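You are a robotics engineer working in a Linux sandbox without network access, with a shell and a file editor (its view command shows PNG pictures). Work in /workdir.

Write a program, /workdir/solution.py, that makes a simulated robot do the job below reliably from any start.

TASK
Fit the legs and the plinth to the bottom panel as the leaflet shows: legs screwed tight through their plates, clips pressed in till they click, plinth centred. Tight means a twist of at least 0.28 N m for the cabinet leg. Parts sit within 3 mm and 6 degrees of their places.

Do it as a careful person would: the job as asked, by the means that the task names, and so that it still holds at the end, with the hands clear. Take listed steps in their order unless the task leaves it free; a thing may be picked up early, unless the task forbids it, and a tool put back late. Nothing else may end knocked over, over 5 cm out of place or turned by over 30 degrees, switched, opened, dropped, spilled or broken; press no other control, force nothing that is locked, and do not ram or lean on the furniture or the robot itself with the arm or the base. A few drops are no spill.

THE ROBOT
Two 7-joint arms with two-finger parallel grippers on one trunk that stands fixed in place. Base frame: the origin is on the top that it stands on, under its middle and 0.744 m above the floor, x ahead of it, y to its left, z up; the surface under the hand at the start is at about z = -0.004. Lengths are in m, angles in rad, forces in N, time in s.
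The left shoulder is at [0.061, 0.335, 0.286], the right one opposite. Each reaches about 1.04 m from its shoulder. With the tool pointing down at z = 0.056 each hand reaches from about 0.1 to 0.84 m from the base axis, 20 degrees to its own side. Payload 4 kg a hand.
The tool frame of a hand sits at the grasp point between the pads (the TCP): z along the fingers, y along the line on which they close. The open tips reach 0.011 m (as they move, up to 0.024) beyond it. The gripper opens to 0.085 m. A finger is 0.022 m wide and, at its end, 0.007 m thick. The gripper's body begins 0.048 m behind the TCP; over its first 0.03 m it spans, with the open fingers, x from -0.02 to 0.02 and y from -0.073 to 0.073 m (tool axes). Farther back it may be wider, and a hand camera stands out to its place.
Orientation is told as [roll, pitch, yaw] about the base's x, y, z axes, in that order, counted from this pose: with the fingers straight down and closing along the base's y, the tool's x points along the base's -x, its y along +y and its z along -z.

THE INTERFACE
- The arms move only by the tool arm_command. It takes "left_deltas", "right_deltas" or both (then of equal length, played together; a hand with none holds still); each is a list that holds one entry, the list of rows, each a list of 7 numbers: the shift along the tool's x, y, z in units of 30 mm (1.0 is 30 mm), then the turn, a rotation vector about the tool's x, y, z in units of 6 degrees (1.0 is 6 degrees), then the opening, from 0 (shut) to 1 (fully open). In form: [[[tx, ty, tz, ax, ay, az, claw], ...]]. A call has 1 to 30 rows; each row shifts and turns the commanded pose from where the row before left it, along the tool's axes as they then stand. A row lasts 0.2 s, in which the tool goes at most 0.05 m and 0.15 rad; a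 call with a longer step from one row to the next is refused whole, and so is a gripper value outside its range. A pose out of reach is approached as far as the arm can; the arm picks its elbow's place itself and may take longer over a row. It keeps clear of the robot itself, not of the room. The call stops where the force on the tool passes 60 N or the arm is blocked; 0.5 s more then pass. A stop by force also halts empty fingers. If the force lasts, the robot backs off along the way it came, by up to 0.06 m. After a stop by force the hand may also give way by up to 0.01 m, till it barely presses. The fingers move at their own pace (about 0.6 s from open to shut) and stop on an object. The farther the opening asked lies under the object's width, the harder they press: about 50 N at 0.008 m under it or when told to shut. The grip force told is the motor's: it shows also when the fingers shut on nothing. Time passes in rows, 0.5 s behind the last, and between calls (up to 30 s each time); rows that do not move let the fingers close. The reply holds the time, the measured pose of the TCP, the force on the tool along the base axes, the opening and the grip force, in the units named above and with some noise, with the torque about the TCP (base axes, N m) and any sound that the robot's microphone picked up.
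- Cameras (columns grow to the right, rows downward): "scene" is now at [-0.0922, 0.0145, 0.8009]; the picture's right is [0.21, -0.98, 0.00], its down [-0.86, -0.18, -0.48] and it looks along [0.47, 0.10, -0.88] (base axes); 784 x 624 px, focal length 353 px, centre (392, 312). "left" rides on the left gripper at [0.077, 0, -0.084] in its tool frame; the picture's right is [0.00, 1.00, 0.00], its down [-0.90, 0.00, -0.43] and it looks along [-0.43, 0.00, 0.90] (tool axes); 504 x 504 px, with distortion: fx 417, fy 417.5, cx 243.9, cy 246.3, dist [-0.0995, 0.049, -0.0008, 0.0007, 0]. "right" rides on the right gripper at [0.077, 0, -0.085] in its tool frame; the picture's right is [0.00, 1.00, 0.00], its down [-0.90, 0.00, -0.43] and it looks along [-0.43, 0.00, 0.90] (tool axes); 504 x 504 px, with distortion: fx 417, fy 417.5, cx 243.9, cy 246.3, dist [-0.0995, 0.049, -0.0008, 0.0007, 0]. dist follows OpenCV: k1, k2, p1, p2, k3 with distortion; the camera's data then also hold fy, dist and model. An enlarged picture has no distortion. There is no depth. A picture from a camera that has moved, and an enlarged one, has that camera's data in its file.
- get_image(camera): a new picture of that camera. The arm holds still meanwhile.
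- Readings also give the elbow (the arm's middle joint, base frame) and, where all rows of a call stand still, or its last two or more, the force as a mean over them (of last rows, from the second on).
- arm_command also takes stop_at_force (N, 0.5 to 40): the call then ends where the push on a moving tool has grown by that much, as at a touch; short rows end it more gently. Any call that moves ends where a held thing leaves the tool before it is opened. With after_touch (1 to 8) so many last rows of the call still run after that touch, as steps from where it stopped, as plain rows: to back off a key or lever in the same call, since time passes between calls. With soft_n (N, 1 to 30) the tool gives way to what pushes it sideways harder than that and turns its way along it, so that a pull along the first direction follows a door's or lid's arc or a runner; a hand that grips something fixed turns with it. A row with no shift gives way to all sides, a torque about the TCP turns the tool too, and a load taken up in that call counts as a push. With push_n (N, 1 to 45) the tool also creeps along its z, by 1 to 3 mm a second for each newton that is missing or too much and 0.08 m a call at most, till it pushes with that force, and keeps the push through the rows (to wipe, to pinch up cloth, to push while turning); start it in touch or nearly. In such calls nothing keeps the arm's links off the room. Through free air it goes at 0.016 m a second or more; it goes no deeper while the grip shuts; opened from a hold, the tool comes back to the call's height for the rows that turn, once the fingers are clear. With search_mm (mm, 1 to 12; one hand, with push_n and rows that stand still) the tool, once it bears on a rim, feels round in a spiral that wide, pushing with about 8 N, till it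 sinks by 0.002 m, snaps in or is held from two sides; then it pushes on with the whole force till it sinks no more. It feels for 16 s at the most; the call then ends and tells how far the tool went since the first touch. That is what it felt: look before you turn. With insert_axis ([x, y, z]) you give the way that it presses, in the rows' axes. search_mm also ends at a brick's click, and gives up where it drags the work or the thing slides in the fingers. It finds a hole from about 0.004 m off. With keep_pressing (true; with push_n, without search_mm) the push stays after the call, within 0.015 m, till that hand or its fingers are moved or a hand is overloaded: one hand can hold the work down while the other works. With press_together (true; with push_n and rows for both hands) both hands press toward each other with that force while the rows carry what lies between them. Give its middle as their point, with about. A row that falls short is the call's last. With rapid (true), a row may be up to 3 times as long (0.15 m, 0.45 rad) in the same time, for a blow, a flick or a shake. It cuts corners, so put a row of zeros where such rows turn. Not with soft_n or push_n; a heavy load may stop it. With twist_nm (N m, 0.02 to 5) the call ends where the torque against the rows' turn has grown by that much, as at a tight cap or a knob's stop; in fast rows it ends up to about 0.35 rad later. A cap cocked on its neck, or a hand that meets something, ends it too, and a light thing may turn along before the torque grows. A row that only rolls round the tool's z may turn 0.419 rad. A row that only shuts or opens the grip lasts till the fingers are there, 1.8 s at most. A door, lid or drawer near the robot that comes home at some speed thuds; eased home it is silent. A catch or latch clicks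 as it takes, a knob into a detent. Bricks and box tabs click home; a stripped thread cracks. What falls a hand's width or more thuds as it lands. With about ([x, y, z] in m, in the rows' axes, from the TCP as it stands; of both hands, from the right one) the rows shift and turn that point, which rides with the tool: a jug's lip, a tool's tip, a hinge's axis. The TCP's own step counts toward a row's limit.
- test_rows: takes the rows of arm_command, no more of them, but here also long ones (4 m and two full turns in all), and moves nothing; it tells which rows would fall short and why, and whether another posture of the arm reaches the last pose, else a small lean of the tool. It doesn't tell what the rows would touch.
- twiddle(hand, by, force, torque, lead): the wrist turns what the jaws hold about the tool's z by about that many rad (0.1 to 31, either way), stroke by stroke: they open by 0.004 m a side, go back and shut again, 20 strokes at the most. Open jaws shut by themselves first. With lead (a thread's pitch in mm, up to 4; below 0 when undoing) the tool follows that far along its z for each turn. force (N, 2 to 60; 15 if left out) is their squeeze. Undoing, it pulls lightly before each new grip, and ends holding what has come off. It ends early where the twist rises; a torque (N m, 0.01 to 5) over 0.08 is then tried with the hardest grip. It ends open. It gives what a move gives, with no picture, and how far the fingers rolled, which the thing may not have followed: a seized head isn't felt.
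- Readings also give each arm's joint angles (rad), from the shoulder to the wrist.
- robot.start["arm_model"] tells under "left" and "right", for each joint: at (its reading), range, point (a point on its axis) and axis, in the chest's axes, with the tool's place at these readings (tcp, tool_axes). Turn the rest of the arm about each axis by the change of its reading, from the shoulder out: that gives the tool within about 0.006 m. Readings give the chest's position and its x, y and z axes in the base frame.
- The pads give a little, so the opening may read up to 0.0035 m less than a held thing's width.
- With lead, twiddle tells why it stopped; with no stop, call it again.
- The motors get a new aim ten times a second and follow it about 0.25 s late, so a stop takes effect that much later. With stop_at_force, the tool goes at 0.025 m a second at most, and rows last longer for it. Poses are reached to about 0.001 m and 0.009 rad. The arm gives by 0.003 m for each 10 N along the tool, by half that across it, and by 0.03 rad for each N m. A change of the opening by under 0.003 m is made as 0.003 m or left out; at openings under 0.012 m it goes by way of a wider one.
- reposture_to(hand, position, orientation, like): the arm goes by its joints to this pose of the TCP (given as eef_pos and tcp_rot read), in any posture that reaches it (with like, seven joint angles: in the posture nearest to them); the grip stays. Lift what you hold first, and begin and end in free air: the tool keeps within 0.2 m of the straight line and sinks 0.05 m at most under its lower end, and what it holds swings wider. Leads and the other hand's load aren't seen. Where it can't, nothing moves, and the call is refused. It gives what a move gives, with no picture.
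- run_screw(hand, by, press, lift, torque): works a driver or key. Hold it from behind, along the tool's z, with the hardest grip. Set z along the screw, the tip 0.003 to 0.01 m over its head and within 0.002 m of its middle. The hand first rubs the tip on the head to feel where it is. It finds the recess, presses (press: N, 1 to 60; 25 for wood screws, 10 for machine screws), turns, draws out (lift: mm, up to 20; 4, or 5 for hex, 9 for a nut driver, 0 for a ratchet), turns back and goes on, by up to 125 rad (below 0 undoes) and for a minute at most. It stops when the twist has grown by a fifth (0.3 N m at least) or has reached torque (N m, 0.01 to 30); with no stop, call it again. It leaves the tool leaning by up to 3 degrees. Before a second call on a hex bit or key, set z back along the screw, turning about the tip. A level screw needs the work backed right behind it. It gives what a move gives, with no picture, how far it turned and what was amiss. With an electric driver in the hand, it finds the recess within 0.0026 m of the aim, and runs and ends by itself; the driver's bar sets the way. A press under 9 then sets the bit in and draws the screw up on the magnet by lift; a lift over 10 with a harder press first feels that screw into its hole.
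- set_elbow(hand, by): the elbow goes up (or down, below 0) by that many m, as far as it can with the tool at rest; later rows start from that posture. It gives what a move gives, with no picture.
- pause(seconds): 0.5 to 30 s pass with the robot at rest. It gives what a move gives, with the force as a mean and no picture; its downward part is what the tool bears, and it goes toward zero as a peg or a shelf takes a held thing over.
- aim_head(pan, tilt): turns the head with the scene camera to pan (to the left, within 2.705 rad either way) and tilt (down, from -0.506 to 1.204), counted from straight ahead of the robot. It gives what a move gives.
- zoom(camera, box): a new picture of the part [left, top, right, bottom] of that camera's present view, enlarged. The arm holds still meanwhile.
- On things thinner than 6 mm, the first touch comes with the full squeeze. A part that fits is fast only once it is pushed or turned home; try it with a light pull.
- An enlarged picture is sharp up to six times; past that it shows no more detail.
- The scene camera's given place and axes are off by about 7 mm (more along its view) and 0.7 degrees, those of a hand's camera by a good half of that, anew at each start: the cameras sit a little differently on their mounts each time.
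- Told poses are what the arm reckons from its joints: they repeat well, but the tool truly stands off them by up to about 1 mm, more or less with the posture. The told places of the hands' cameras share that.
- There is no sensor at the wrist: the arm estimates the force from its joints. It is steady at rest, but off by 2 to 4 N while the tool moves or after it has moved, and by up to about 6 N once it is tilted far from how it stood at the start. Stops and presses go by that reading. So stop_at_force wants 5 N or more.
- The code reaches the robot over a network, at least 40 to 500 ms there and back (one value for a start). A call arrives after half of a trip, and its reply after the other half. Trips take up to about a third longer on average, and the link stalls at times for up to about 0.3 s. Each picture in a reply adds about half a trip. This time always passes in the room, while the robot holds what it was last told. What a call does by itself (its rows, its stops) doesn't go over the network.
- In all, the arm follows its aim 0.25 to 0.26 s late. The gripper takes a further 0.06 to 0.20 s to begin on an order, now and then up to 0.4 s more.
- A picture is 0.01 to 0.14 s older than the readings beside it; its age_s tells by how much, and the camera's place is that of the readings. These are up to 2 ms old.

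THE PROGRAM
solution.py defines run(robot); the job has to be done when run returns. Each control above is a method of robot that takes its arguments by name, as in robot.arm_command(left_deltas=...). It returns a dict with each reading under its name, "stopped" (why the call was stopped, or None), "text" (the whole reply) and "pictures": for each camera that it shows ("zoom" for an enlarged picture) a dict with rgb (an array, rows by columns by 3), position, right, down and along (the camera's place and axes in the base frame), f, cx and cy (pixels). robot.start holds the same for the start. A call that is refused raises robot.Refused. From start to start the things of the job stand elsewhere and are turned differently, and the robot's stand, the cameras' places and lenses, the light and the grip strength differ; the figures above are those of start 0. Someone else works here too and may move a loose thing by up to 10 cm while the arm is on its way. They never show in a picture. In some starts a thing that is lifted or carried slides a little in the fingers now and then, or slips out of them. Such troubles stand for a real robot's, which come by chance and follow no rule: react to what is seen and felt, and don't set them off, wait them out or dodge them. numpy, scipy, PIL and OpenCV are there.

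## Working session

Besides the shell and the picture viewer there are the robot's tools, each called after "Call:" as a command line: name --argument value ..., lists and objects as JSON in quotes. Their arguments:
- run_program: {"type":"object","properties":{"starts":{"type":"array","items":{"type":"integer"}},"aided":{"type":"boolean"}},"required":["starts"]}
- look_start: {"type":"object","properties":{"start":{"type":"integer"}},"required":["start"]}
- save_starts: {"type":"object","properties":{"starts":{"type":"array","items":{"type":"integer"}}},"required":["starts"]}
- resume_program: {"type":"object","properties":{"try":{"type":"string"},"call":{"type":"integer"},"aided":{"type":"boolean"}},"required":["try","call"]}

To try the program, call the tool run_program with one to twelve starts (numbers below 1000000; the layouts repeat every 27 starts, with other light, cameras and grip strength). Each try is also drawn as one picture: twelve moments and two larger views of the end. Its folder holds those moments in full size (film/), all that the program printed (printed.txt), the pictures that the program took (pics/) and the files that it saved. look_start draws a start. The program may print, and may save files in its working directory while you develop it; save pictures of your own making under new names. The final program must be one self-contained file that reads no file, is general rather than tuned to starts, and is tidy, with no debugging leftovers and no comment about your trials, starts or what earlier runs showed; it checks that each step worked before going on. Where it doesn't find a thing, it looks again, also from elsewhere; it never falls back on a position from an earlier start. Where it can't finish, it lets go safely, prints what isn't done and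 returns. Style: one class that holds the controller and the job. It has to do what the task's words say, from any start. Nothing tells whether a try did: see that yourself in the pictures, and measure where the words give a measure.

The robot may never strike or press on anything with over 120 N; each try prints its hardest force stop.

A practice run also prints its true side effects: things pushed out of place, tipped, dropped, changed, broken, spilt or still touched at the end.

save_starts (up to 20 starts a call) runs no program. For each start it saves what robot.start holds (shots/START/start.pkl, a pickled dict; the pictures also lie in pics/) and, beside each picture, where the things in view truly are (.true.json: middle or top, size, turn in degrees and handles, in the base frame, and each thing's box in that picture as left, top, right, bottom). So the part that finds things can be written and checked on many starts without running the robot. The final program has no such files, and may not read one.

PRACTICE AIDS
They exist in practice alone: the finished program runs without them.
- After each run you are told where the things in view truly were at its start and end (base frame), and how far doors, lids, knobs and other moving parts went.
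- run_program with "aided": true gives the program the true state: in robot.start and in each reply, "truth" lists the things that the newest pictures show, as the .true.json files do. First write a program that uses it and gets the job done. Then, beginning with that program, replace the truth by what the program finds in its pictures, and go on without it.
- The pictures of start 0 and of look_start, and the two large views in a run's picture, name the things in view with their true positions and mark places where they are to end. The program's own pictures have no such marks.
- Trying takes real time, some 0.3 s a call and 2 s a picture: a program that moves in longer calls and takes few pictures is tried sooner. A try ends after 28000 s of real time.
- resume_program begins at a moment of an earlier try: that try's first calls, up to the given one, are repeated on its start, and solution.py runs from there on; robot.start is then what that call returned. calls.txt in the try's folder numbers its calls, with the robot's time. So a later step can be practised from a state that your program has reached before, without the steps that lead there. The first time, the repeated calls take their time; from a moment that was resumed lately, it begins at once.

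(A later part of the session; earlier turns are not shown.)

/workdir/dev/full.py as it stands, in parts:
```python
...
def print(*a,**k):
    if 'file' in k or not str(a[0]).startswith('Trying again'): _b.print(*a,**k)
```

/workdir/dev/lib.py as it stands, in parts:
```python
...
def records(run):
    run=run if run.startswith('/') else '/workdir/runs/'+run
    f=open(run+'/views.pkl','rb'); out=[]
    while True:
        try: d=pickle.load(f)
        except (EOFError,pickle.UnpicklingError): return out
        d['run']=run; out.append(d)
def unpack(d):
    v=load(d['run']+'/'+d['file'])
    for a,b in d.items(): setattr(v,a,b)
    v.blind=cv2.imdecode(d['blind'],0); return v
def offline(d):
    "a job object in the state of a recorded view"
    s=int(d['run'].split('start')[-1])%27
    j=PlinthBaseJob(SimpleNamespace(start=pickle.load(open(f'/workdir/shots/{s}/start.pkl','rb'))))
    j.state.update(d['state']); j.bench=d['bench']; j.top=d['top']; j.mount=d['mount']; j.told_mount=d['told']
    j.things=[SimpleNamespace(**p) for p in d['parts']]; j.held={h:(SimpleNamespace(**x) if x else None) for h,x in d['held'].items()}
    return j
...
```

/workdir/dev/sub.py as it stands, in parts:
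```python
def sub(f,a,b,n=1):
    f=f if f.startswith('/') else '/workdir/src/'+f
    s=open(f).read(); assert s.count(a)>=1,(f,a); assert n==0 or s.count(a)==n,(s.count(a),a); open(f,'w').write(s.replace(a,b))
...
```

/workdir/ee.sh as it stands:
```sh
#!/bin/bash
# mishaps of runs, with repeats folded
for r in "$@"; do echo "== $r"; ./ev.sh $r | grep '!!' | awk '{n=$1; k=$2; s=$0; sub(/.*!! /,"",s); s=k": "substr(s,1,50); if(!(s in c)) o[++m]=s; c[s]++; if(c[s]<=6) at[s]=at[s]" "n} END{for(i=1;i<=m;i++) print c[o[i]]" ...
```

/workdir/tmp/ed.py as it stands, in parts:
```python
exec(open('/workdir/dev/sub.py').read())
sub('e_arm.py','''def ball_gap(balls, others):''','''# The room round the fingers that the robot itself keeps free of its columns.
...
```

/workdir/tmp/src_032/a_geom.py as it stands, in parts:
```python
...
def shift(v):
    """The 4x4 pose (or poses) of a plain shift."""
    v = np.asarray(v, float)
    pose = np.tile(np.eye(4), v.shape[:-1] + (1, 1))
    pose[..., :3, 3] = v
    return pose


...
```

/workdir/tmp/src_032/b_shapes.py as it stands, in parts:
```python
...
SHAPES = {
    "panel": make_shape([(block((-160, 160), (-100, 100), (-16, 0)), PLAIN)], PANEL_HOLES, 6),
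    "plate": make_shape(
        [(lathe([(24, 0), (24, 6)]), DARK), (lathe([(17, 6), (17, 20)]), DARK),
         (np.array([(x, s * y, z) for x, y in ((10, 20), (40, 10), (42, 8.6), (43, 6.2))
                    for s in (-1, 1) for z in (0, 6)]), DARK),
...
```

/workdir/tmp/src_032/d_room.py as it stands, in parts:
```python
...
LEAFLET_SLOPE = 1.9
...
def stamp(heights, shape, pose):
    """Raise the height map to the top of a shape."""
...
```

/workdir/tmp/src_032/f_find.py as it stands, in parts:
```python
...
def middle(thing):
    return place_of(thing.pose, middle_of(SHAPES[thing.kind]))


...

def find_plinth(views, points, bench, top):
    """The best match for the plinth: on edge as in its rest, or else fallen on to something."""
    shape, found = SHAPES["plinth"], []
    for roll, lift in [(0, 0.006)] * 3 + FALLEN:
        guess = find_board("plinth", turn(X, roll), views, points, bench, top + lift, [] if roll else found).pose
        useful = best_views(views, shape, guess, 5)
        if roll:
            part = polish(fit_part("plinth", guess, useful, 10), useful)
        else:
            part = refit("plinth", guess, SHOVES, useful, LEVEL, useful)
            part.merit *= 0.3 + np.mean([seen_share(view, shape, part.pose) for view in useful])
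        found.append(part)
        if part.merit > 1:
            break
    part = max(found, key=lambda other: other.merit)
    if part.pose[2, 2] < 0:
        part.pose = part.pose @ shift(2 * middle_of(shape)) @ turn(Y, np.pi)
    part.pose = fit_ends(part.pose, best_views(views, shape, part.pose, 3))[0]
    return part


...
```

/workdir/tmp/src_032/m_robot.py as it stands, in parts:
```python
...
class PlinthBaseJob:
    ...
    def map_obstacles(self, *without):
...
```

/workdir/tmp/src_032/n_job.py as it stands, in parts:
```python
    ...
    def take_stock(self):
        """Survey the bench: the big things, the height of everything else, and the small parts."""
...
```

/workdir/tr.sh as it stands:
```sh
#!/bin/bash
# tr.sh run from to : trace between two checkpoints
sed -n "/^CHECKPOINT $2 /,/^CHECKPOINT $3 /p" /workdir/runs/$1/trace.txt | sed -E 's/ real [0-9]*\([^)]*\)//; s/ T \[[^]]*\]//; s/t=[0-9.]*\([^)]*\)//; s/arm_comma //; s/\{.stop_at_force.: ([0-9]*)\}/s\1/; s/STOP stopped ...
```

```bash
cd /workdir && cat src/d_room.py; cat dev/t35.py; cat runs/032_start52/trace.txt | cut -c1-150 | grep -v "^   #" | head -60
```

```text
# ---------------------------------------------------------------- the room

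BENCH_DEPTH = 0.8
TALLEST = 0.28
LEAFLET_SLOPE = 1.9
CELL = 0.0025
MAP_CORNER = np.array([-0.5, -1.25])
MAP_SIZE = (680, 1000)
LEVELS = np.array([6, 10, 14, 16, 19, 22, 25, 28, 32, 36, 40, 44, 52, 64, 82, 92, 104, 125, 155, 195, 240, 280]) * 1e-3


def cell_of(points):
    index = np.floor((points[..., :2] - MAP_CORNER) / CELL).astype(int).clip(0, np.subtract(MAP_SIZE, 1))
    return index[..., 0], index[..., 1]


def cells_round(low, high):
    """The slices of the height map that cover a box, and the middles of their cells."""
    (i0, j0), (i1, j1) = cell_of(low), cell_of(high)
    return np.s_[i0:i1 + 1, j0:j1 + 1], (np.moveaxis(np.mgrid[i0:i1 + 1, j0:j1 + 1], 0, -1) + 0.5) * CELL + MAP_CORNER


def stamp(heights, shape, pose):
    """Raise the height map to the top of a shape."""
    for corners, planes in zip(shape.pieces, shape.solids):
        corners, planes = apply(pose, corners), planes @ inverse(pose)
        box, middles = cells_round(corners.min(0), corners.max(0))
        rate = np.where(np.abs(planes[:, 2]) < 1e-6, 1e-6, planes[:, 2])
        at = -(middles @ planes[:, :2].T + planes[:, 3]) / rate
        top, bottom = at[..., rate > 0].min(-1), at[..., rate < 0].max(-1)
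        heights[box] = np.maximum(heights[box], np.where(top >= bottom, top, 0))


def distance_field(heights):
    """For each cell and level, how far (mm) it is to the nearest thing that stands so high."""
    limits = (LEVELS + np.r_[0.003, LEVELS[:-1]]) / 2
    slices = [cv2.convertScaleAbs(cv2.distanceTransform((heights < limit).astype(np.uint8), cv2.DIST_L2, 5).clip(0, 100),
                                  alpha=CELL * 1e3) for limit in limits]
    return cv2.merge(slices)


def field_gap(field, balls):
    """The gap between each ball, its height counted from the bench, and the things in the height map."""
    aside = (field[cell_of(balls)].astype(np.float32) * 1e-3 - CELL / 2).clip(0)
    above = (balls[..., 2:3] - LEVELS).astype(np.float32).clip(0)
    return np.sqrt((aside ** 2 + above ** 2).min(-1)) - balls[..., 3]


def find_bench(views):
    """The bench is a reddish strip: the way toward the wall, and how far along it its two edges lie."""
    cell = 0.006
    xs, ys = np.meshgrid(np.arange(-0.6, 1.3, cell), np.arange(-1.3, 1.3, cell), indexing="ij")
    ground = np.stack([xs, ys, 0 * xs], -1)
    slope, count = np.zeros(xs.shape + (2,)), np.zeros(xs.shape)
    for view in views:
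        pixels = project(view, ground)
        seen = cv2.erode(in_sight(view, pixels).astype(np.uint8), np.ones((7, 7))) > 0
        warmth = cv2.GaussianBlur(sample(cv2.GaussianBlur(view.colour, (0, 0), 1), pixels) @ [0, 1, 0.25], (0, 0), 1)
        slope += np.stack(np.gradient(warmth), -1) * seen[..., None]
        count += seen
    slope /= np.maximum(count, 1)[..., None]
    strong = length(slope) > 0.006
    spots, rising, weight = ground[strong], unit(slope[strong]), np.minimum(length(slope[strong]) / 0.02, 1)
    marks = np.arange(-0.5, 1.0, cell)
    options = []
    for angle in np.radians(np.arange(-80, 80, 0.5)):
        way = np.array([np.cos(angle), np.sin(angle), 0])
        agree = rising @ way[:2]
        votes = np.histogram(spots @ way, marks, weights=weight * np.sign(agree) * (np.abs(agree) > 0.95))[0]
        votes = np.convolve(votes, [1, 2, 3, 2, 1], "same")
        middle = marks[:-1] + cell / 2
        depth = middle[None] - middle[:, None]
        score = np.sqrt(votes.clip(0))[:, None] + np.sqrt((-votes).clip(0))[None]
        score *= (np.abs(depth - BENCH_DEPTH) < 0.035) & (middle[:, None] < 0.05)
        front, back = np.unravel_index(score.argmax(), score.shape)
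        options.append((score.max(), angle, middle[front], middle[back]))
    _, angle, front, back = max(options)
    return SimpleNamespace(way=turn(Z, angle)[:3, 0], along=turn(Z, angle)[:3, 1], front=front, back=back)


def smooth_costs(costs, image):
    """Semi-global matching: each pixel's costs, plus those of the cheapest ways to it along its row and column."""
    total = np.zeros_like(costs)
    for order, step in itertools.product(((0, 1, 2), (1, 0, 2)), (1, -1)):
        lines, sums, shades = (array.transpose(order)[::step] for array in (costs, total, image))
        jumps = (30 + 330 * np.exp(-length(np.diff(shades, axis=0)) / 0.05)).astype(np.int16)[..., None]
        way = lines[0].copy()
        for line, result, jump in zip(lines[1:], sums[1:], jumps):
            way -= way.min(1, keepdims=True)
            near = cv2.erode(way, np.ones((1, 3), np.uint8))
            way = line + np.minimum(np.minimum(way, near + 14), jump)
            result += way
    return total


def stereo_heights(views, levels):
    """For each pixel of the first view, at half size: the level where the views agree best, and if that is sure."""
    def warp(view, height):
        lens = np.array([[view.f, 0, view.centre[0] - 0.5], [0, view.f, view.centre[1] - 0.5], [0, 0, 2]])
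        return lens @ (inverse(view.pose) @ shift(height * Z))[:3, [0, 1, 3]]

    def features(view):
        small = scaled(cv2.GaussianBlur(view.colour, (0, 0), 1.0), 0.5)
        slopes = [cv2.Sobel(small[..., 0], cv2.CV_32F, k, 1 - k, scale=0.25) for k in (1, 0)]
        blind = cv2.dilate(view.blind, np.ones((5, 5)))[::2, ::2] > 0
        layers = [12 * slope / (np.abs(slope) + 0.025) + 40 * slope for slope in slopes] + [90 * small[..., 1], 50 * small[..., 2]]
        return small, np.where(blind[..., None], np.float32(1e4), cv2.merge(layers))

    (image, first), *others = map(features, views)
    costs, shared = [], []
    for height in levels:
        back = np.linalg.inv(warp(views[0], height))
        apart = np.array([cv2.transform(cv2.absdiff(first, cv2.warpPerspective(
            layers, warp(view, height) @ back, first.shape[1::-1], flags=cv2.INTER_LINEAR | cv2.WARP_INVERSE_MAP,
            borderValue=(1e4,) * 4)), np.ones((1, 4))) for view, (_, layers) in zip(views[1:], others)])
        valid = (apart < 500) & (first[..., 0] < 500)
        apart = np.where(valid, np.minimum(apart, 36), np.float32(9))
        costs.append(cv2.blur(apart.min(0) + apart.mean(0), (3, 3)).astype(np.int16))
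        shared.append(valid.any(0))
    costs = np.stack(costs, -1)
    best = cv2.medianBlur(smooth_costs(costs, image).argmin(2).astype(np.uint8), 3)
    rows, columns = np.indices(best.shape)
    sure = np.array(shared)[best, rows, columns] & shared[0] & (cv2.blur(costs[rows, columns, best], (5, 5)) < 36)
    rough = cv2.morphologyEx(image[..., 0], cv2.MORPH_GRADIENT, np.ones((3, 3))) > 0.12
    rough = cv2.dilate((rough & sure).astype(np.uint8), np.ones((7, 7))) > 0
    sure &= cv2.filterSpeckles(np.where(sure, best.astype(np.int16), -9), -9, 40, 2)[0] >= 0
    return levels[best], sure, rough


def scan_points(views, bench):
    """The points of the surfaces that three views from near one another show."""
    eye = place_of(views[0].pose)[2]
    levels = eye - 1 / np.arange(1 / (eye + 0.022), 1 / max(eye - TALLEST, 0.45 * eye), 0.012 / eye)
    heights, sure, rough = stereo_heights(views, levels)
    pixels = pixel_grid(heights.shape) * 2 + 0.5
    depth = back_project(views[0], pixels, 0) @ bench.way
    sure &= (depth > bench.front + 0.01) & (rough | (depth < bench.back - 0.03))
    return back_project(views[0], pixels, heights)[sure]


def height_map(points, bench, things):
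    """How high each cell is filled by other than the known things; a wide unseen area counts as high."""
    heights = np.full(MAP_SIZE, -1, np.float32)
    np.maximum.at(heights, cell_of(points), np.where(points[:, 2] > 0.024, points[:, 2], 0))
    away, nearest = distance_transform_edt(heights < 0, CELL, return_indices=True)
    heights = cv2.medianBlur(heights[tuple(nearest)], 5)
    modelled = np.zeros_like(heights)
    for thing in things:
        stamp(modelled, SHAPES[thing.kind], shift(0.03 * Z) @ thing.pose)
    heights[heights < cv2.dilate(modelled, np.ones((21, 21)))] = 0
    middles = cells_round(-9 * (X + Y), 9 * (X + Y))[1]
    depth, along = middles @ bench.way[:2], middles @ bench.along[:2]
    _, labels, sizes, _ = cv2.connectedComponentsWithStats((heights > 0).astype(np.uint8))
    heights[sizes[labels, cv2.CC_STAT_AREA] * CELL ** 2 < 0.004] = 0
    for label in np.unique(labels[(np.abs(heights - 0.09) < 0.02) & (depth > bench.back - 0.22)]):
        # A leaflet leans on toward the wall, also where its top was out of sight.
        face = (labels == label) & (heights > 0.04) & (heights < 0.12)
        foot = np.median((depth - heights / LEAFLET_SLOPE)[face & (depth < np.percentile(depth[face], 10) + 0.07)])
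        first, last = np.percentile(along[face], (0.5, 99.5))
        wedge = (along > first - 0.01) & (along < last + 0.01)
        heights = np.maximum(heights, wedge * (depth - foot + 0.008) * LEAFLET_SLOPE)
    beside_unseen = distance_transform_edt((away < 0.08) | (depth > bench.back - 0.08), CELL) < 0.105
    heights[beside_unseen & (depth > bench.back - 0.3)] = TALLEST
    return (np.maximum(heights, 3 * (away - 0.07)).clip(0, TALLEST) * (depth > bench.front)).astype(np.float32)


def tall_only(heights):
    """The height map without its low patches, which may be heaps of small parts."""
    return heights * (cv2.dilate(heights, np.ones((41, 41))) > 0.07)
# offline take_stock on recorded surveys
exec(open('dev/lib.py').read()); log=lambda *a:None
if len(sys.argv)>2: exec(''.join(open(f).read() for f in sorted(glob.glob(sys.argv[2]+'/*.py'))))
runs=DATA+[os.path.basename(r) for r in sorted(glob.glob('runs/02[03]_*')) if len(glob.glob(r+'/ck_*'))>3]
for run in runs[int(sys.argv[1])::2]:
    R=records(run)[9:]; S=[]
    for i in range(0,len(R)-2,3):
        if R[i]['parts'] or R[i]['pose'][2,3]<0.36: break
        S.append([unpack(d) for d in R[i:i+3]])
    j=offline(R[0]); j.survey=lambda *a:iter(S); t=time.time(); j.take_stock(); t=time.time()-t
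    T={}
    for x in all_truth(run)*(run in DATA)+[x for d in R[:3*len(S)] for x in d['truth'] or []]:
        if KIND.get(x['name']) in RESTING and 'centre' in x and all(length(np.array(x['centre'])-c)>0.012 for c in T): T[tuple(x['centre'])]=KIND[x['name']]
    P=[p for p in j.things if p.kind in RESTING]; out=[]; good=[]
    for c,k in T.items():
        p=min([p for p in P if p.kind==k],key=lambda p:length(middle(p)-c),default=None)
        if p is None or length(middle(p)-c)>0.025: out.append('MISS %s %s'%(k,c[:2]))
        else:
            P=[q for q in P if q is not p]; good.append(p)
            if length(middle(p)-c)>0.008 or p.merit<0.7: out.append('%s %.2f/%.2f e%.0f'%(k,p.share,p.merit,length(middle(p)-c)*1e3))
    print(run[1:3]+run[9:],len(T),'t%.0f'%t,' '.join(out),'| false',' '.join('%s%.2f/%.2f'%(p.kind[0],p.share,p.merit) for p in P),flush=True)
CHECKPOINT 0 plate
> advance plate
   view 0 left calibrate pics/002_zoom.png
   view 1 left calibrate pics/003_zoom.png
   view 2 left calibrate pics/004_zoom.png
   view 3 right calibrate pics/008_zoom.png
   view 4 right calibrate pics/009_zoom.png
   view 5 right calibrate pics/010_zoom.png
   view 6 scene find_wall pics/013_zoom.png
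   view 7 scene find_wall pics/016_zoom.png
   view 8 scene find_wall pics/018_zoom.png
> scan [0.307 0.165 0.03 ] 0.52
> make_room right 
   view 9 left scan pics/025_zoom.png
   view 10 left scan pics/027_zoom.png
   view 11 left scan pics/029_zoom.png
> scan [0.601 0.517 0.03 ] 0.52
   view 12 left scan pics/032_zoom.png
   view 13 left scan pics/034_zoom.png
   view 14 left scan pics/036_zoom.png
> scan [ 0.451 -0.294  0.03 ] 0.52
   view 15 right scan pics/039_zoom.png
   view 16 right scan pics/041_zoom.png
   view 17 right scan pics/043_zoom.png
> scan [0.242 0.634 0.03 ] 0.52
   view 18 left scan pics/046_zoom.png
   view 19 left scan pics/048_zoom.png
   view 20 left scan pics/050_zoom.png
> scan [ 0.069 -0.3    0.03 ] 0.52
   view 21 right scan pics/053_zoom.png
   view 22 right scan pics/055_zoom.png
   view 23 right scan pics/057_zoom.png
> scan [0.685 0.145 0.03 ] 0.52
   view 24 left scan pics/060_zoom.png
   view 25 left scan pics/062_zoom.png
   view 26 left scan pics/064_zoom.png
```

View /workdir/runs/032_start52/film.png

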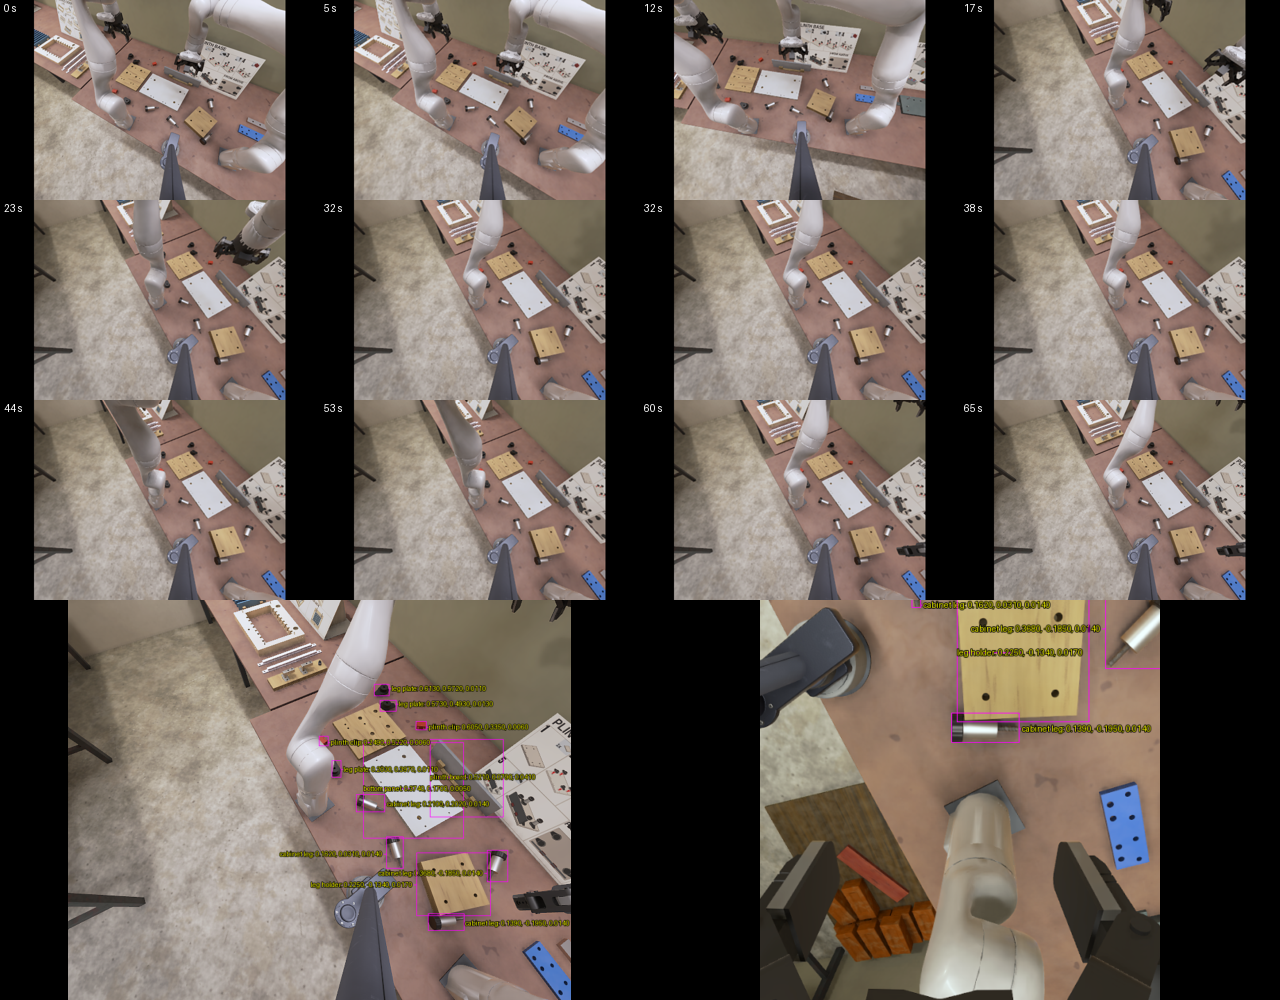

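```bash
cd /workdir && cat dev/sub.py && cat > /tmp/e.py <<'EOF'
exec(open('dev/sub.py').read())
sub('d_room.py','''    for label in np.unique(labels[(np.abs(heights - 0.09) < 0.02) & (depth > bench.back - 0.22)]):
        # A leaflet leans on toward the wall, also where its top was out of sight.
        face = (labels == label) & (heights > 0.04) & (heights < 0.12)
        foot = np.median((depth - heights / LEAFLET_SLOPE)[face & (depth < np.percentile(depth[face], 10) + 0.07)])
''','''    seen = heights
    for label in np.unique(labels[(np.abs(seen - 0.09) < 0.02) & (depth > bench.back - 0.22)]):
        # A leaflet leans on toward the wall, also where its top was out of sight.
        face = (labels == label) & (seen > 0.04) & (seen < 0.12)
        foot = np.median((depth - seen / LEAFLET_SLOPE)[face & (depth < np.percentile(depth[face], 10) + 0.07)])
''')
EOF
python3 /tmp/e.py; cat > dev/t60.py <<'EOF'
exec(open('dev/lib.py').read()); log=lambda *a:None
run=sys.argv[1]
R=records(run)[9:]; S=[]
for i in range(0,len(R)-2,3):
    if R[i]['parts'] or R[i]['pose'][2,3]<0.36: break
    S.append([unpack(d) for d in R[i:i+3]])
j=offline(R[0]); j.survey=lambda *a:iter(S); j.take_stock()
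for p in j.things: print(p.kind,np.round(middle(p),3),'%.2f'%p.merit)
j.map_obstacles(); h=j.heights.copy()
for p in j.things: stamp(h,SHAPES[p.kind],shift(-j.top*Z)@p.pose)
cv2.imwrite('tmp/a.png',cv2.applyColorMap((np.sqrt(h/0.28)*255).astype(np.uint8)[::-1,::-1][100:580],cv2.COLORMAP_TURBO))
EOF
export OMP_NUM_THREADS=1; python3 dev/t60.py 032_start52; ./ee.sh 032_start{28,29,33,35,39,63}
```

```text
def sub(f,a,b,n=1):
    f=f if f.startswith('/') else '/workdir/src/'+f
    s=open(f).read(); assert s.count(a)>=1,(f,a); assert n==0 or s.count(a)==n,(s.count(a),a); open(f,'w').write(s.replace(a,b))
def redef(f,name,new):
    "replace a whole def (top-level or method) by new text"
    import re
    f=f if f.startswith('/') else '/workdir/src/'+f
    L=open(f).read().split('\n')
    i=[k for k,l in enumerate(L) if re.match(r'\s*def '+name+r'\(',l)]; assert len(i)==1,(name,i); i=i[0]
    ind=len(L[i])-len(L[i].lstrip()); j=i+1
    while j<len(L) and (not L[j].strip() or len(L[j])-len(L[j].lstrip())>ind): j+=1
    while not L[j-1].strip(): j-=1
    new=new.strip('\n')
    if not new:
        while j<len(L) and not L[j].strip(): j+=1
    open(f,'w').write('\n'.join(L[:i]+(new.split('\n') if new else [])+L[j:]))
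panel [0.376 0.172 0.005] 0.88
plinth [0.523 0.079 0.04 ] 0.95
rest [0.523 0.079 0.009] 1.00
plate holder [0.427 0.452 0.004] 0.85
leg holder [ 0.224 -0.132  0.016] 0.82
plate [0.203 0.4   0.007] 0.98
leg [0.209 0.204 0.009] 0.69
leg [0.161 0.03  0.007] 0.64
clip [0.606 0.337 0.006] 1.13
plate [0.613 0.574 0.007] 1.06
plate [0.573 0.494 0.009] 1.04
plate [0.354 0.636 0.006] 0.84
leg [ 0.367 -0.183  0.012] 0.71
clip [0.249 0.524 0.007] 1.12
leg [ 0.139 -0.194  0.011] 0.67
== 032_start28
1x plate: the plate has been moved @ 55
1x plate: stopped (left hand): the held thing left the tool; @ 83
1x plate: the plate is not where it was @ 86
1x leg: stopped in row 5 (left hand): the held thing left  @ 373
== 032_start29
1x plate: the plate has slid in the fingers @ 78
1x clip: stopped (right hand): the held thing left the tool @ 702
== 032_start33
1x clip: the clip has slid in the fingers @ 612
1x plinth: the plinth has slid in the fingers @ 719
== 032_start35
1x plate: the plate has been moved @ 154
1x plate: the plate is not where it was @ 169
1x clip: the clip has slipped out @ 729
1x plinth: the plinth has slid in the fingers @ 826
== 032_start39
1x leg: the leg has been moved @ 367
== 032_start63
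1x plate: the plate has slid in the fingers @ 84
2x plinth: the plinth has slid in the fingers @ 745 749
2x plinth: no clear way for the right arm @ 755 757
```

View /workdir/tmp/a.png

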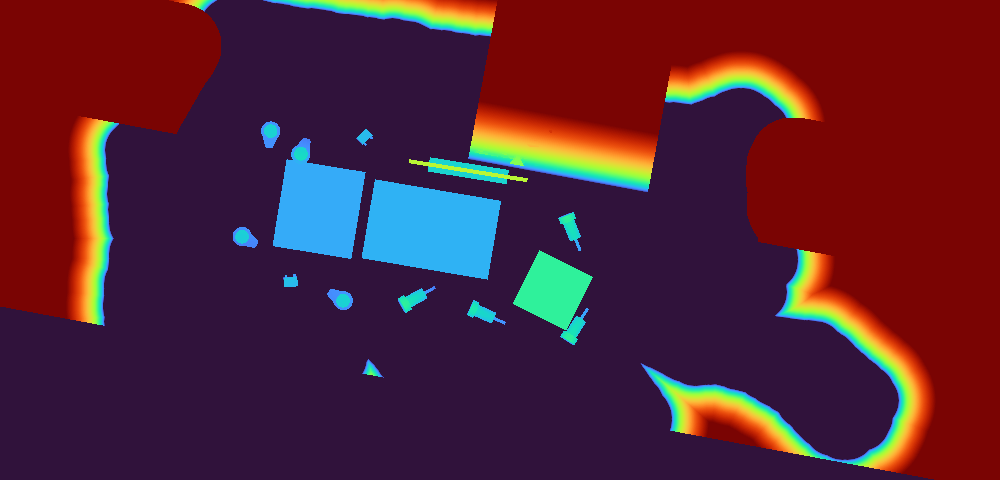

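```bash
cd /workdir && ls runs/032_start28/film | head -30; ls runs/032_start28/pics | sed 's/^[0-9]*_//' | sort | uniq -c; grep -n "SEATS\|PROUD\|^DEPTH\|^MISSES" -A1 src/b_shapes.py src/g_grasps.py | head -40; ./ev.sh 032_start63 | tail -12 | cut -c1-220
```

```text
00_0s.png
01_40s.png
02_116s.png
03_168s.png
04_275s.png
05_377s.png
06_576s.png
07_798s.png
08_988s.png
09_1158s.png
10_1430s.png
11_1648s.png
      1 left.json
      1 left.png
      1 right.json
      1 right.png
      1 scene.json
      1 scene.png
    231 zoom.json
    231 zoom.png
src/b_shapes.py:72:CLIP_SEATS = np.array([(x, -88, 0) for x in (-50, 50)]) * 1e-3
src/b_shapes.py-73-PANEL_HOLES = ([(x * 1e3, y * 1e3, 0, 8, 1) for x, y, _ in SOCKETS]
--
src/b_shapes.py:75:               + [(x * 1e3 + side, y * 1e3, 0, 3.5, 1) for x, y, _ in CLIP_SEATS for side in (-11, 11)])
src/b_shapes.py-76-
--
src/g_grasps.py:48:SEATS = {"plate": shift(SOCKETS) @ turn(Z, np.pi * (SOCKETS[:, 0] < 0)), "leg": shift(SOCKETS + 0.02 * Z),
src/g_grasps.py:49:         "clip": shift(CLIP_SEATS), "plinth": shift([CLIP_SEATS.mean(0) + 0.004 * Z])}
src/g_grasps.py-50-# How far a part goes into its seat, and how far it still stands out before it is made fast.
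src/g_grasps.py:51:DEPTH = {"plate": 0.008, "leg": 0.032, "clip": 0.007, "plinth": 0.02}
src/g_grasps.py:52:PROUD = {"plate": 0.0, "leg": 0.004, "clip": 0.001, "plinth": 0.0}
src/g_grasps.py-53-# The offsets from its seat at which a part is tried, one after the other.
--
src/g_grasps.py:55:MISSES = {"plate": [*turn(Z, [0, 0, 0.05, -0.05]), *AROUND[:6]], "leg": [*turn(Z, [0, 0]), *AROUND],
src/g_grasps.py-56-          "clip": [*turn(Z, [0, 0]), *AROUND], "plinth": shift(np.outer([0, 1, -1, 2, -2, 3, -3, 4, -4], 0.0007 * Y))}
711 clip insert (-0.2 0.2 0.9)
728 plinth @0.448,-0.048 0.83/1.40 pick r 0.1/0.1
745 plinth insert !! the plinth has slid in the fingers
749 plinth insert !! the plinth has slid in the fingers
755 plinth insert !! no clear way for the right arm
757 plinth insert !! no clear way for the right arm
759 plinth insert (1.2 -0.2 -1.5)
776 plinth review
783 plinth centre
798 plinth review
805 plinth centre
805 end
```

```bash
cd /workdir && ./tr.sh 032_start63 745 805 170 | grep -v "view " | head -90; grep -n "^SOCKETS" src/*.py
```

```text
CHECKPOINT 745 plinth
in hand p=(-0.0 -0.1 -1.9) r=(0.1 0.8 0.1) 0.89
in hand p=(0.1 0.0 3.8) r=(-0.1 0.8 -0.2) 0.79
FAIL insert the plinth has slid in the fingers
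FAIL deliver the plinth has slid in the fingers
FAIL advance the plinth has slid in the fingers
#749  r p [0.3828 -0.0994 0.1724] F [0.8 -0.1 -1.2] w 0.0101 49.8   
CHECKPOINT 749 plinth
in hand p=(0.0 -0.0 -0.0) r=(0.1 -0.1 0.0) 0.79
REFUSED reposture_to reposture_to was refused: it found no way there; nothing moved {'hand': 'right' 'position': array([ 0.386 -0.01   0.807]) 'orientation': array([-1.23
in hand p=(0.0 -0.0 -3.4) r=(0.1 -0.6 0.1) 0.92
FAIL insert the plinth has slid in the fingers
FAIL deliver the plinth has slid in the fingers
FAIL advance the plinth has slid in the fingers
#755  r p [0.3875 -0.0972 0.1651] F [0.2 1.3 -1.0] w 0.0101 49.7   
CHECKPOINT 755 plinth
in hand p=(0.0 -0.0 -0.0) r=(0.0 -0.0 0.0) 0.92
FAIL insert no clear way for the right arm
FAIL deliver no clear way for the right arm
FAIL advance no clear way for the right arm
#757  r p [0.3875 -0.0972 0.1651] F [0.2 1.3 -1.0] w 0.0101 49.4   
CHECKPOINT 757 plinth
in hand p=(-0.0 0.0 0.1) r=(-0.0 -0.0 -0.0) 0.92
FAIL insert no clear way for the right arm
FAIL deliver no clear way for the right arm
FAIL advance no clear way for the right arm
#759  r p [0.3875 -0.0972 0.1651] F [0.2 1.3 -1.0] w 0.0101 49.9   
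CHECKPOINT 759 plinth
in hand p=(-0.0 0.0 0.0) r=(-0.0 -0.0 0.0) 0.92
in hand p=(0.0 -0.1 -0.1) r=(0.1 -0.1 0.0) 0.93
#764  r p [0.3576 -0.0956 0.1986] F [0.1 -0.1 -0.1] w 0.0101 50.2   
panel p=(0.0 -0.6 -0.7) r=(-0.0 0.0 0.0) 0.58
#766  r p [0.3831 -0.1018 0.1977] F [0.1 1.3 -0.7] w 0.0101 50.1   
#767  r p [0.3828 -0.1022 0.1217] F [0.1 -0.2 -0.8] w 0.0101 50.3   
#768  r p [0.3829 -0.1021 0.1204] F [0.7 -0.2 -0.5] w 0.0101 50.1   
#769  r p [0.3829 -0.101 0.0951] F [-0.6 0.4 0.8] w 0.0101 49.8 s7 STOP 
#770  r p [0.383 -0.1005 0.0946] F [-1.6 1.4 5.9] w 0.0101 49.5   
#771  r p [0.383 -0.1001 0.0943] F [-1.5 1.6 14.3] w 0.0101 49.5   
#772  r p [0.3831 -0.1001 0.0943] F [-1.9 -0.7 21.3] w 0.0101 50.0   
#773  r p [0.3832 -0.1001 0.0943] F [-2.9 -3.3 30.9] w 0.0101 49.7   
SHORT [ 0.182   1.965  -1.7225]
in hand p=(0.0 -0.1 0.3) r=(0.1 0.0 -0.1) 0.93
off p=(1.2 -0.2 -1.5) r=(-0.1 0.6 -0.1)
#775  r p [0.383 -0.1001 0.0942] F [0.4 -0.8 0.1] w 0.0168 0.0   
#776  r p [0.3803 -0.1011 0.1565] F [-0.2 1.5 -1.6] w 0.0168 0.0   
CHECKPOINT 776 plinth
#778  r p [0.2747 -0.0605 0.29] F [0.3 -1.5 -2.0] w 0.0851 0.0   
#780  r p [0.2499 -0.1043 0.2878] F [0.9 0.6 0.4] w 0.0851 0.1   
#782  r p [0.3174 -0.0843 0.2867] F [-1.8 -0.7 -1.3] w 0.0851 0.1   
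panel p=(-0.6 0.3 0.0) r=(0.0 0.0 0.0) 0.97
ends p=(2.5 -0.1 -0.0) r=(-0.0 0.0 -0.1) 0.82
CHECKPOINT 783 plinth
#784  r p [0.3172 -0.0844 0.2863] F [-1.7 -1.1 -1.1] w 0.0203 0.0   
before grasp p=(-0.0 -0.2 -0.0) r=(0.0 0.0 -0.0) 0.88
#787  r p [0.3838 -0.0987 0.1297] F [-0.4 0.2 -1.0] w 0.0203 0.0   
before grasp p=(-0.0 -0.2 -0.0) r=(0.0 0.0 -0.0) 0.83
#789  r p [0.3844 -0.0988 0.0953] F [1.3 1.8 -1.0] w 0.0203 0.0 s9  
#790  r p [0.3844 -0.0989 0.0951] F [1.0 1.7 -1.0] w 0.0101 49.6   
#791  r p [0.384 -0.1014 0.0976] F [0.2 -0.1 -2.1] w 0.0101 49.7   
#792  r p [0.3839 -0.1019 0.095] F [-0.6 -0.6 2.0] w 0.0101 49.6   
#793  r p [0.3839 -0.1019 0.095] F [-1.0 0.4 9.2] w 0.0101 49.7   
#794  r p [0.3836 -0.102 0.0949] F [-1.5 -2.0 16.1] w 0.0101 49.6   
#795  r p [0.3835 -0.102 0.0949] F [-1.6 -0.6 24.7] w 0.0101 49.5   
#796  r p [0.3835 -0.102 0.0949] F [-1.8 -0.1 29.6] w 0.0101 49.4   
#797  r p [0.3834 -0.102 0.0948] F [0.1 -1.1 -0.9] w 0.0168 0.0   
#798  r p [0.3807 -0.1046 0.1557] F [-0.1 0.2 -1.6] w 0.0168 0.0   
CHECKPOINT 798 plinth
#800  r p [0.2741 -0.0607 0.2902] F [0.6 -0.7 -0.4] w 0.0851 0.1   
#802  r p [0.249 -0.1043 0.288] F [2.6 1.8 0.7] w 0.0851 0.1   
#804  r p [0.3194 -0.0857 0.2856] F [-0.2 0.1 0.5] w 0.0851 0.2   
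panel p=(-0.0 0.2 -0.2) r=(-0.0 0.0 -0.0) 0.94
ends p=(-0.7 -0.2 -0.0) r=(-0.0 -0.0 0.1) 0.87
CHECKPOINT 805 plinth
src/b_shapes.py:71:SOCKETS = np.array([(x, y, 0) for x in (-112, 112) for y in (-50, 50)]) * 1e-3
```

```bash
cd /workdir && awk '/^CHECKPOINT 728/,/^CHECKPOINT 776/' runs/032_start63/trace.txt | grep "repostur\|CHECKP\|pick plan\|REFUSED" | sed -E 's/real [^ ]* //; s/F \[[^]]*\] T \[[^]]*\]//' | cut -c1-260
```

```text
CHECKPOINT 728 plinth
   #729 t=1339.7(+2.7) reposture l p [0.4071, -0.0515, 0.3233]  w 0.0413 0.1 dq 0.62 off 0.01 q [ 1.01  0.35  0.    1.44  0.33  1.17 -1.11]  
pick plan right 0.1 of 0.1 w10 [0. 0. 0.] p=(0.0 0.0 75.6) r=(0.0 0.0 0.0)
   #737 t=1349.3(+2.5) reposture l p [0.3479, 0.27, 0.3868]  w 0.0851 0.1 dq 0.71 off 0.05 q [ 0.25 -0.15  0.04  1.75  0.    1.4  -1.  ]  
   #738 t=1353.0(+3.7) reposture r p [0.4463, -0.0467, 0.2147]  w 0.0241 0.1 dq 0.84 off 0.04 q [ 0.61  0.48 -0.04  1.53  0.02  1.13  0.96]  
   #739 t=1354.2(+1.2) reposture r p [0.4465, -0.0482, 0.1545]  w 0.0241 0.0 dq 0.16 off 0.04 q [ 0.6   0.55 -0.04  1.63  0.03  0.96  0.95]  
CHECKPOINT 745 plinth
   #747 t=1362.5(+1.9) reposture r p [0.3824, -0.0994, 0.1728]  w 0.0101 50.2 dq 0.26 off 0.02 q [0.64 0.37 0.02 1.87 0.01 0.9  0.91]  
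CHECKPOINT 749 plinth
   REFUSED reposture_to reposture_to was refused: it found no way there; nothing moved {'hand': 'right', 'position': array([ 0.386, -0.01 ,  0.807]), 'orientation': array([-1.236,  0.893,  2.782]), 'like': array([ 0.993, -0.254,  0.293,  1.215, -0.291,  0.85 ,
   #751 t=1366.9(+3.4) reposture r p [0.4565, 0.025, 0.4541]  w 0.0101 49.4 dq 0.62 off 0.09 q [ 0.74  0.06  0.07  1.54 -0.13  0.87  0.27]  
   #752 t=1369.4(+2.5) reposture r p [0.3858, -0.0104, 0.8075]  w 0.0101 49.5 dq 0.61 off 0.04 q [ 0.96 -0.25  0.27  1.22 -0.31  0.85 -0.32]  
   #753 t=1376.3(+6.9) reposture r p [0.3874, -0.0974, 0.1651]  w 0.0101 49.4 dq 1.51 off 0.01 q [ 1.1   0.43  0.68  1.91 -0.36  0.9  -1.84]  
CHECKPOINT 755 plinth
CHECKPOINT 757 plinth
CHECKPOINT 759 plinth
   #761 t=1380.7(+1.2) reposture r p [0.388, -0.0965, 0.1681]  w 0.0101 49.9 dq 0.02 off 0.01 q [ 1.1   0.43  0.68  1.9  -0.36  0.93 -1.85]  
CHECKPOINT 776 plinth
```

```bash
cd /workdir && cat src/g_grasps.py; python3 - <<'EOF'
import re
s=open('/workdir/src/f_find.py').read()
i=s.index('def find_plinth'); j=s.index('\ndef ',i+5)
print(s[i:j]); print(re.findall(r'^def (\w+)',s,re.M))
EOF
```

```text
# ---------------------------------------------------------------- grasps and seats

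def make_grasps(rows):
    """Grasps from rows of: the point gripped (mm), the jaws' turn, the tilt about them, width, cost, fit for fitting."""
    points, jaws, tilt, width, cost, final = map(np.array, zip(*rows))
    back = (0.009 - finger_reach(width * 1e-3))[:, None] * Z
    poses = shift(points * 1e-3) @ turn(np.radians(jaws)) @ turn(Y, np.radians(tilt)) @ FINGERS_DOWN @ shift(back)
    return SimpleNamespace(pose=poses, width=width * 1e-3, cost=cost, final=final)


# A positive tilt leans the hand so that its camera is on top.
GRASPS = {
    "plate": make_grasps(
        [((0, 0, 13.3 + 4 * np.cos(np.radians(tilt)) + 6 * abs(np.sin(np.radians(tilt)))), bearing * Z, tilt, 34,
          abs(tilt - 10) / 60 + 0.8 * max(np.cos(np.radians(bearing)) + 0.3, 0), -30 <= tilt <= 60)
         for bearing in range(0, 360, 15) for tilt in (-80, -30, -15, 0, 15, 30, 45, 60, 80)]
        + [((0, 0, 3), bearing * Z, tilt, 48, 1.5, False)
           for bearing in (-40, 0, 40, 140, 180, 220) for tilt in range(90, 271, 30)]),
    "leg": make_grasps(
        [((0, 0, 57), 0 * Z, tilt, 41.4, abs(tilt + 35) / 100, -50 <= tilt <= -10) for tilt in range(-130, 131, 10)]
        + [((0, 0, 22), 0 * Z, tilt, 30, 1.5, False) for tilt in (-120, -90, -60, 60, 90, 120, 140)]
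        + [((0, 0, -14), 0 * Z, tilt, 7.8, 2.5, False) for tilt in (-120, -90, 90, 120, 140)]
        + [((0, -14.5, 32), 90 * X, 0, 64, 3, False), ((0, 14.5, 32), -90 * X, 0, 64, 3, False)]),
    "clip": make_grasps(
        [(place_of(turn(Z, np.radians(bearing)) @ turn(Y, np.radians(tilt)), out * Z) + 12 * Z, bearing * Z, tilt, width,
          out / 10 + 0.5 * (tilt < 0), -45 <= tilt <= 65)
         for bearing, width in ((90, 34), (0, 19)) for tilt in range(-180, 180, 10) for out in (3, 6.5, 10)]
        + [(place_of(turn(X, np.radians(roll)) @ turn(Y, np.radians(tilt)), 3 * Z) + 8.5 * Z, roll * X, tilt, 31, 2, False)
           for roll in (-90, 90) for tilt in range(-90, 90, 15)]),
    "plinth": make_grasps(
        [((x, 0, 60), 0 * Z, tilt, 10, abs(x) / 60 + abs(tilt) / 40, True)
         for x in (-60, -30, 0, 30, 60) for tilt in (-30, -15, 0, 15, 30, 45)]
        + [((x, -5.5, 38), 90 * X, tilt, 76, 1 + abs(x) / 60, False) for x in (-30, 0, 30) for tilt in (0, 20)]),
}
LEG_HOLDS = make_grasps([((0, 0, 57), 0 * Z, tilt, 41.4, abs(tilt) / 100, True) for tilt in range(-70, 71, 10)])
TWISTS = make_grasps([((0, 0, 52), 0 * Z, tilt, 41.4, abs(tilt) / 12, True) for tilt in (0, -10, 10, -20, 20, 30)])
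CLIP_HOLDS = make_grasps([((0, 0, 17), bearing * Z, tilt, width, abs(tilt) / 30 + bearing / 90, True)
                          for bearing, width in ((0, 19), (90, 34)) for tilt in range(-40, 61, 10)])
PRESSES = make_grasps([((0, 0, 40.5 + abs(tilt) / 6), bearing * Z, tilt, 0, abs(bearing - 90) / 60 + abs(tilt) / 8, True)
                       for bearing in (45, 70, 90, 110, 135) for tilt in (0, -8, 8, -16, 16, 24)])
# How a part may be approached: the play beside each finger, the hand's turn out of line, and the added cost.
APPROACHES = ([(0.007, 0 * X, 0), (0.0025, 0 * X, 1)]
              + [(0.005, vector, 6) for vector in grid(0.26, 0, 0.26, step=0.25) if vector.any()])
SAME_WAYS = {"plate": turn(Z, [0]), "leg": turn(Z, np.arange(24) * np.pi / 12),
             "clip": turn(Z, [0, np.pi]), "plinth": turn(Z, [0, np.pi])}
SEATS = {"plate": shift(SOCKETS) @ turn(Z, np.pi * (SOCKETS[:, 0] < 0)), "leg": shift(SOCKETS + 0.02 * Z),
         "clip": shift(CLIP_SEATS), "plinth": shift([CLIP_SEATS.mean(0) + 0.004 * Z])}
# How far a part goes into its seat, and how far it still stands out before it is made fast.
DEPTH = {"plate": 0.008, "leg": 0.032, "clip": 0.007, "plinth": 0.02}
PROUD = {"plate": 0.0, "leg": 0.004, "clip": 0.001, "plinth": 0.0}
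# The offsets from its seat at which a part is tried, one after the other.
AROUND = shift(lathe([(0.0015, 0), (0.003, 0)], sides=6))
MISSES = {"plate": [*turn(Z, [0, 0, 0.05, -0.05]), *AROUND[:6]], "leg": [*turn(Z, [0, 0]), *AROUND],
          "clip": [*turn(Z, [0, 0]), *AROUND], "plinth": shift(np.outer([0, 1, -1, 2, -2, 3, -3, 4, -4], 0.0007 * Y))}


def lifted(tools, height):
    """The tool poses, raised along the way up between the jaws."""
    jaws = tools[..., :3, 1]
    return shift(height * unit(Z - jaws * jaws[..., 2:])) @ tools


def askew(grasps, vector):
    """The grasps, turned about the middle between the pads; a light part comes round as the fingers shut."""
    pads = shift(np.outer(finger_reach(grasps.width) - 0.009, Z))
    return SimpleNamespace(**{**vars(grasps), "pose": grasps.pose @ pads @ turn(vector) @ inverse(pads)})


def rolled_level(pose):
    """A leg's pose, turned about its own axis till its y is level."""
    return pose @ turn(Z, np.arctan2(pose[2, 1], pose[2, 0]))


def gripping_balls(width, play):
    """The hand's balls, with the fingers both open by the play and shut on that width."""
    return np.vstack([hand_balls(min(width + 2 * play, FULL_OPENING)), hand_balls(width)[PAD_BALLS]])


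def crowding(apart):
    """The cost of working with that gap between the arms."""
    return np.where(apart > 0.025, 25 * (0.08 - apart).clip(0), np.inf)


def passing_costs(kind, tool, width):
    """While one hand holds a part (tool: its pose on the part), the cost of the other's grasps, each way round."""
    grasps = GRASPS[kind]
    takers = SAME_WAYS[kind][:, None] @ grasps.pose
    facing, gap = takers[..., :3, 2] @ tool[:3, 2], np.zeros(takers.shape[:2])
    giver = carried_balls(gripping_balls(width, 0.007), tool)
    for width in np.unique(grasps.width):
        some = (facing < 0.35) & (grasps.width == width)
        if some.any():
            gap[some] = ball_gap(carried_balls(gripping_balls(width, 0.007), takers[some]), giver)
    return np.where(gap > 0.003, 250 * (0.007 - gap).clip(0), np.inf) + 0.5 * np.abs(facing + 0.2) + 4.5


@functools.cache
def passing_table(kind):
    """The cost of a hand-over from each grasp to each other."""
    return np.array([passing_costs(kind, *grasp).min(0) for grasp in zip(GRASPS[kind].pose, GRASPS[kind].width)])
def find_plinth(views, points, bench, top):
    """The best match for the plinth: on edge as in its rest, or else fallen on to something."""
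    shape, found = SHAPES["plinth"], []
    for roll, lift in [(0, 0.006)] * 3 + FALLEN:
        guess = find_board("plinth", turn(X, roll), views, points, bench, top + lift, [] if roll else found).pose
        useful = best_views(views, shape, guess, 5)
        if roll:
            part = polish(fit_part("plinth", guess, useful, 10), useful)
        else:
            part = refit("plinth", guess, SHOVES, useful, LEVEL, useful)
            part.merit *= 0.3 + np.mean([seen_share(view, shape, part.pose) for view in useful])
        found.append(part)
        if part.merit > 1:
            break
    part = max(found, key=lambda other: other.merit)
    if part.pose[2, 2] < 0:
        part.pose = part.pose @ shift(2 * middle_of(shape)) @ turn(Y, np.pi)
    part.pose = fit_ends(part.pose, best_views(views, shape, part.pose, 3))[0]
    return part


['make_thing', 'slack_in', 'middle_of', 'middle', 'seen_share', 'best_views', 'find_board', 'face_panel', 'colour_maps', 'rate_part', 'silhouette', 'guess_poses', 'settle_depth', 'fit_part', 'refit', 'fit_ends', 'polish', 'prepared', 'part_near', 'find_plinth', 'find_parts']
```

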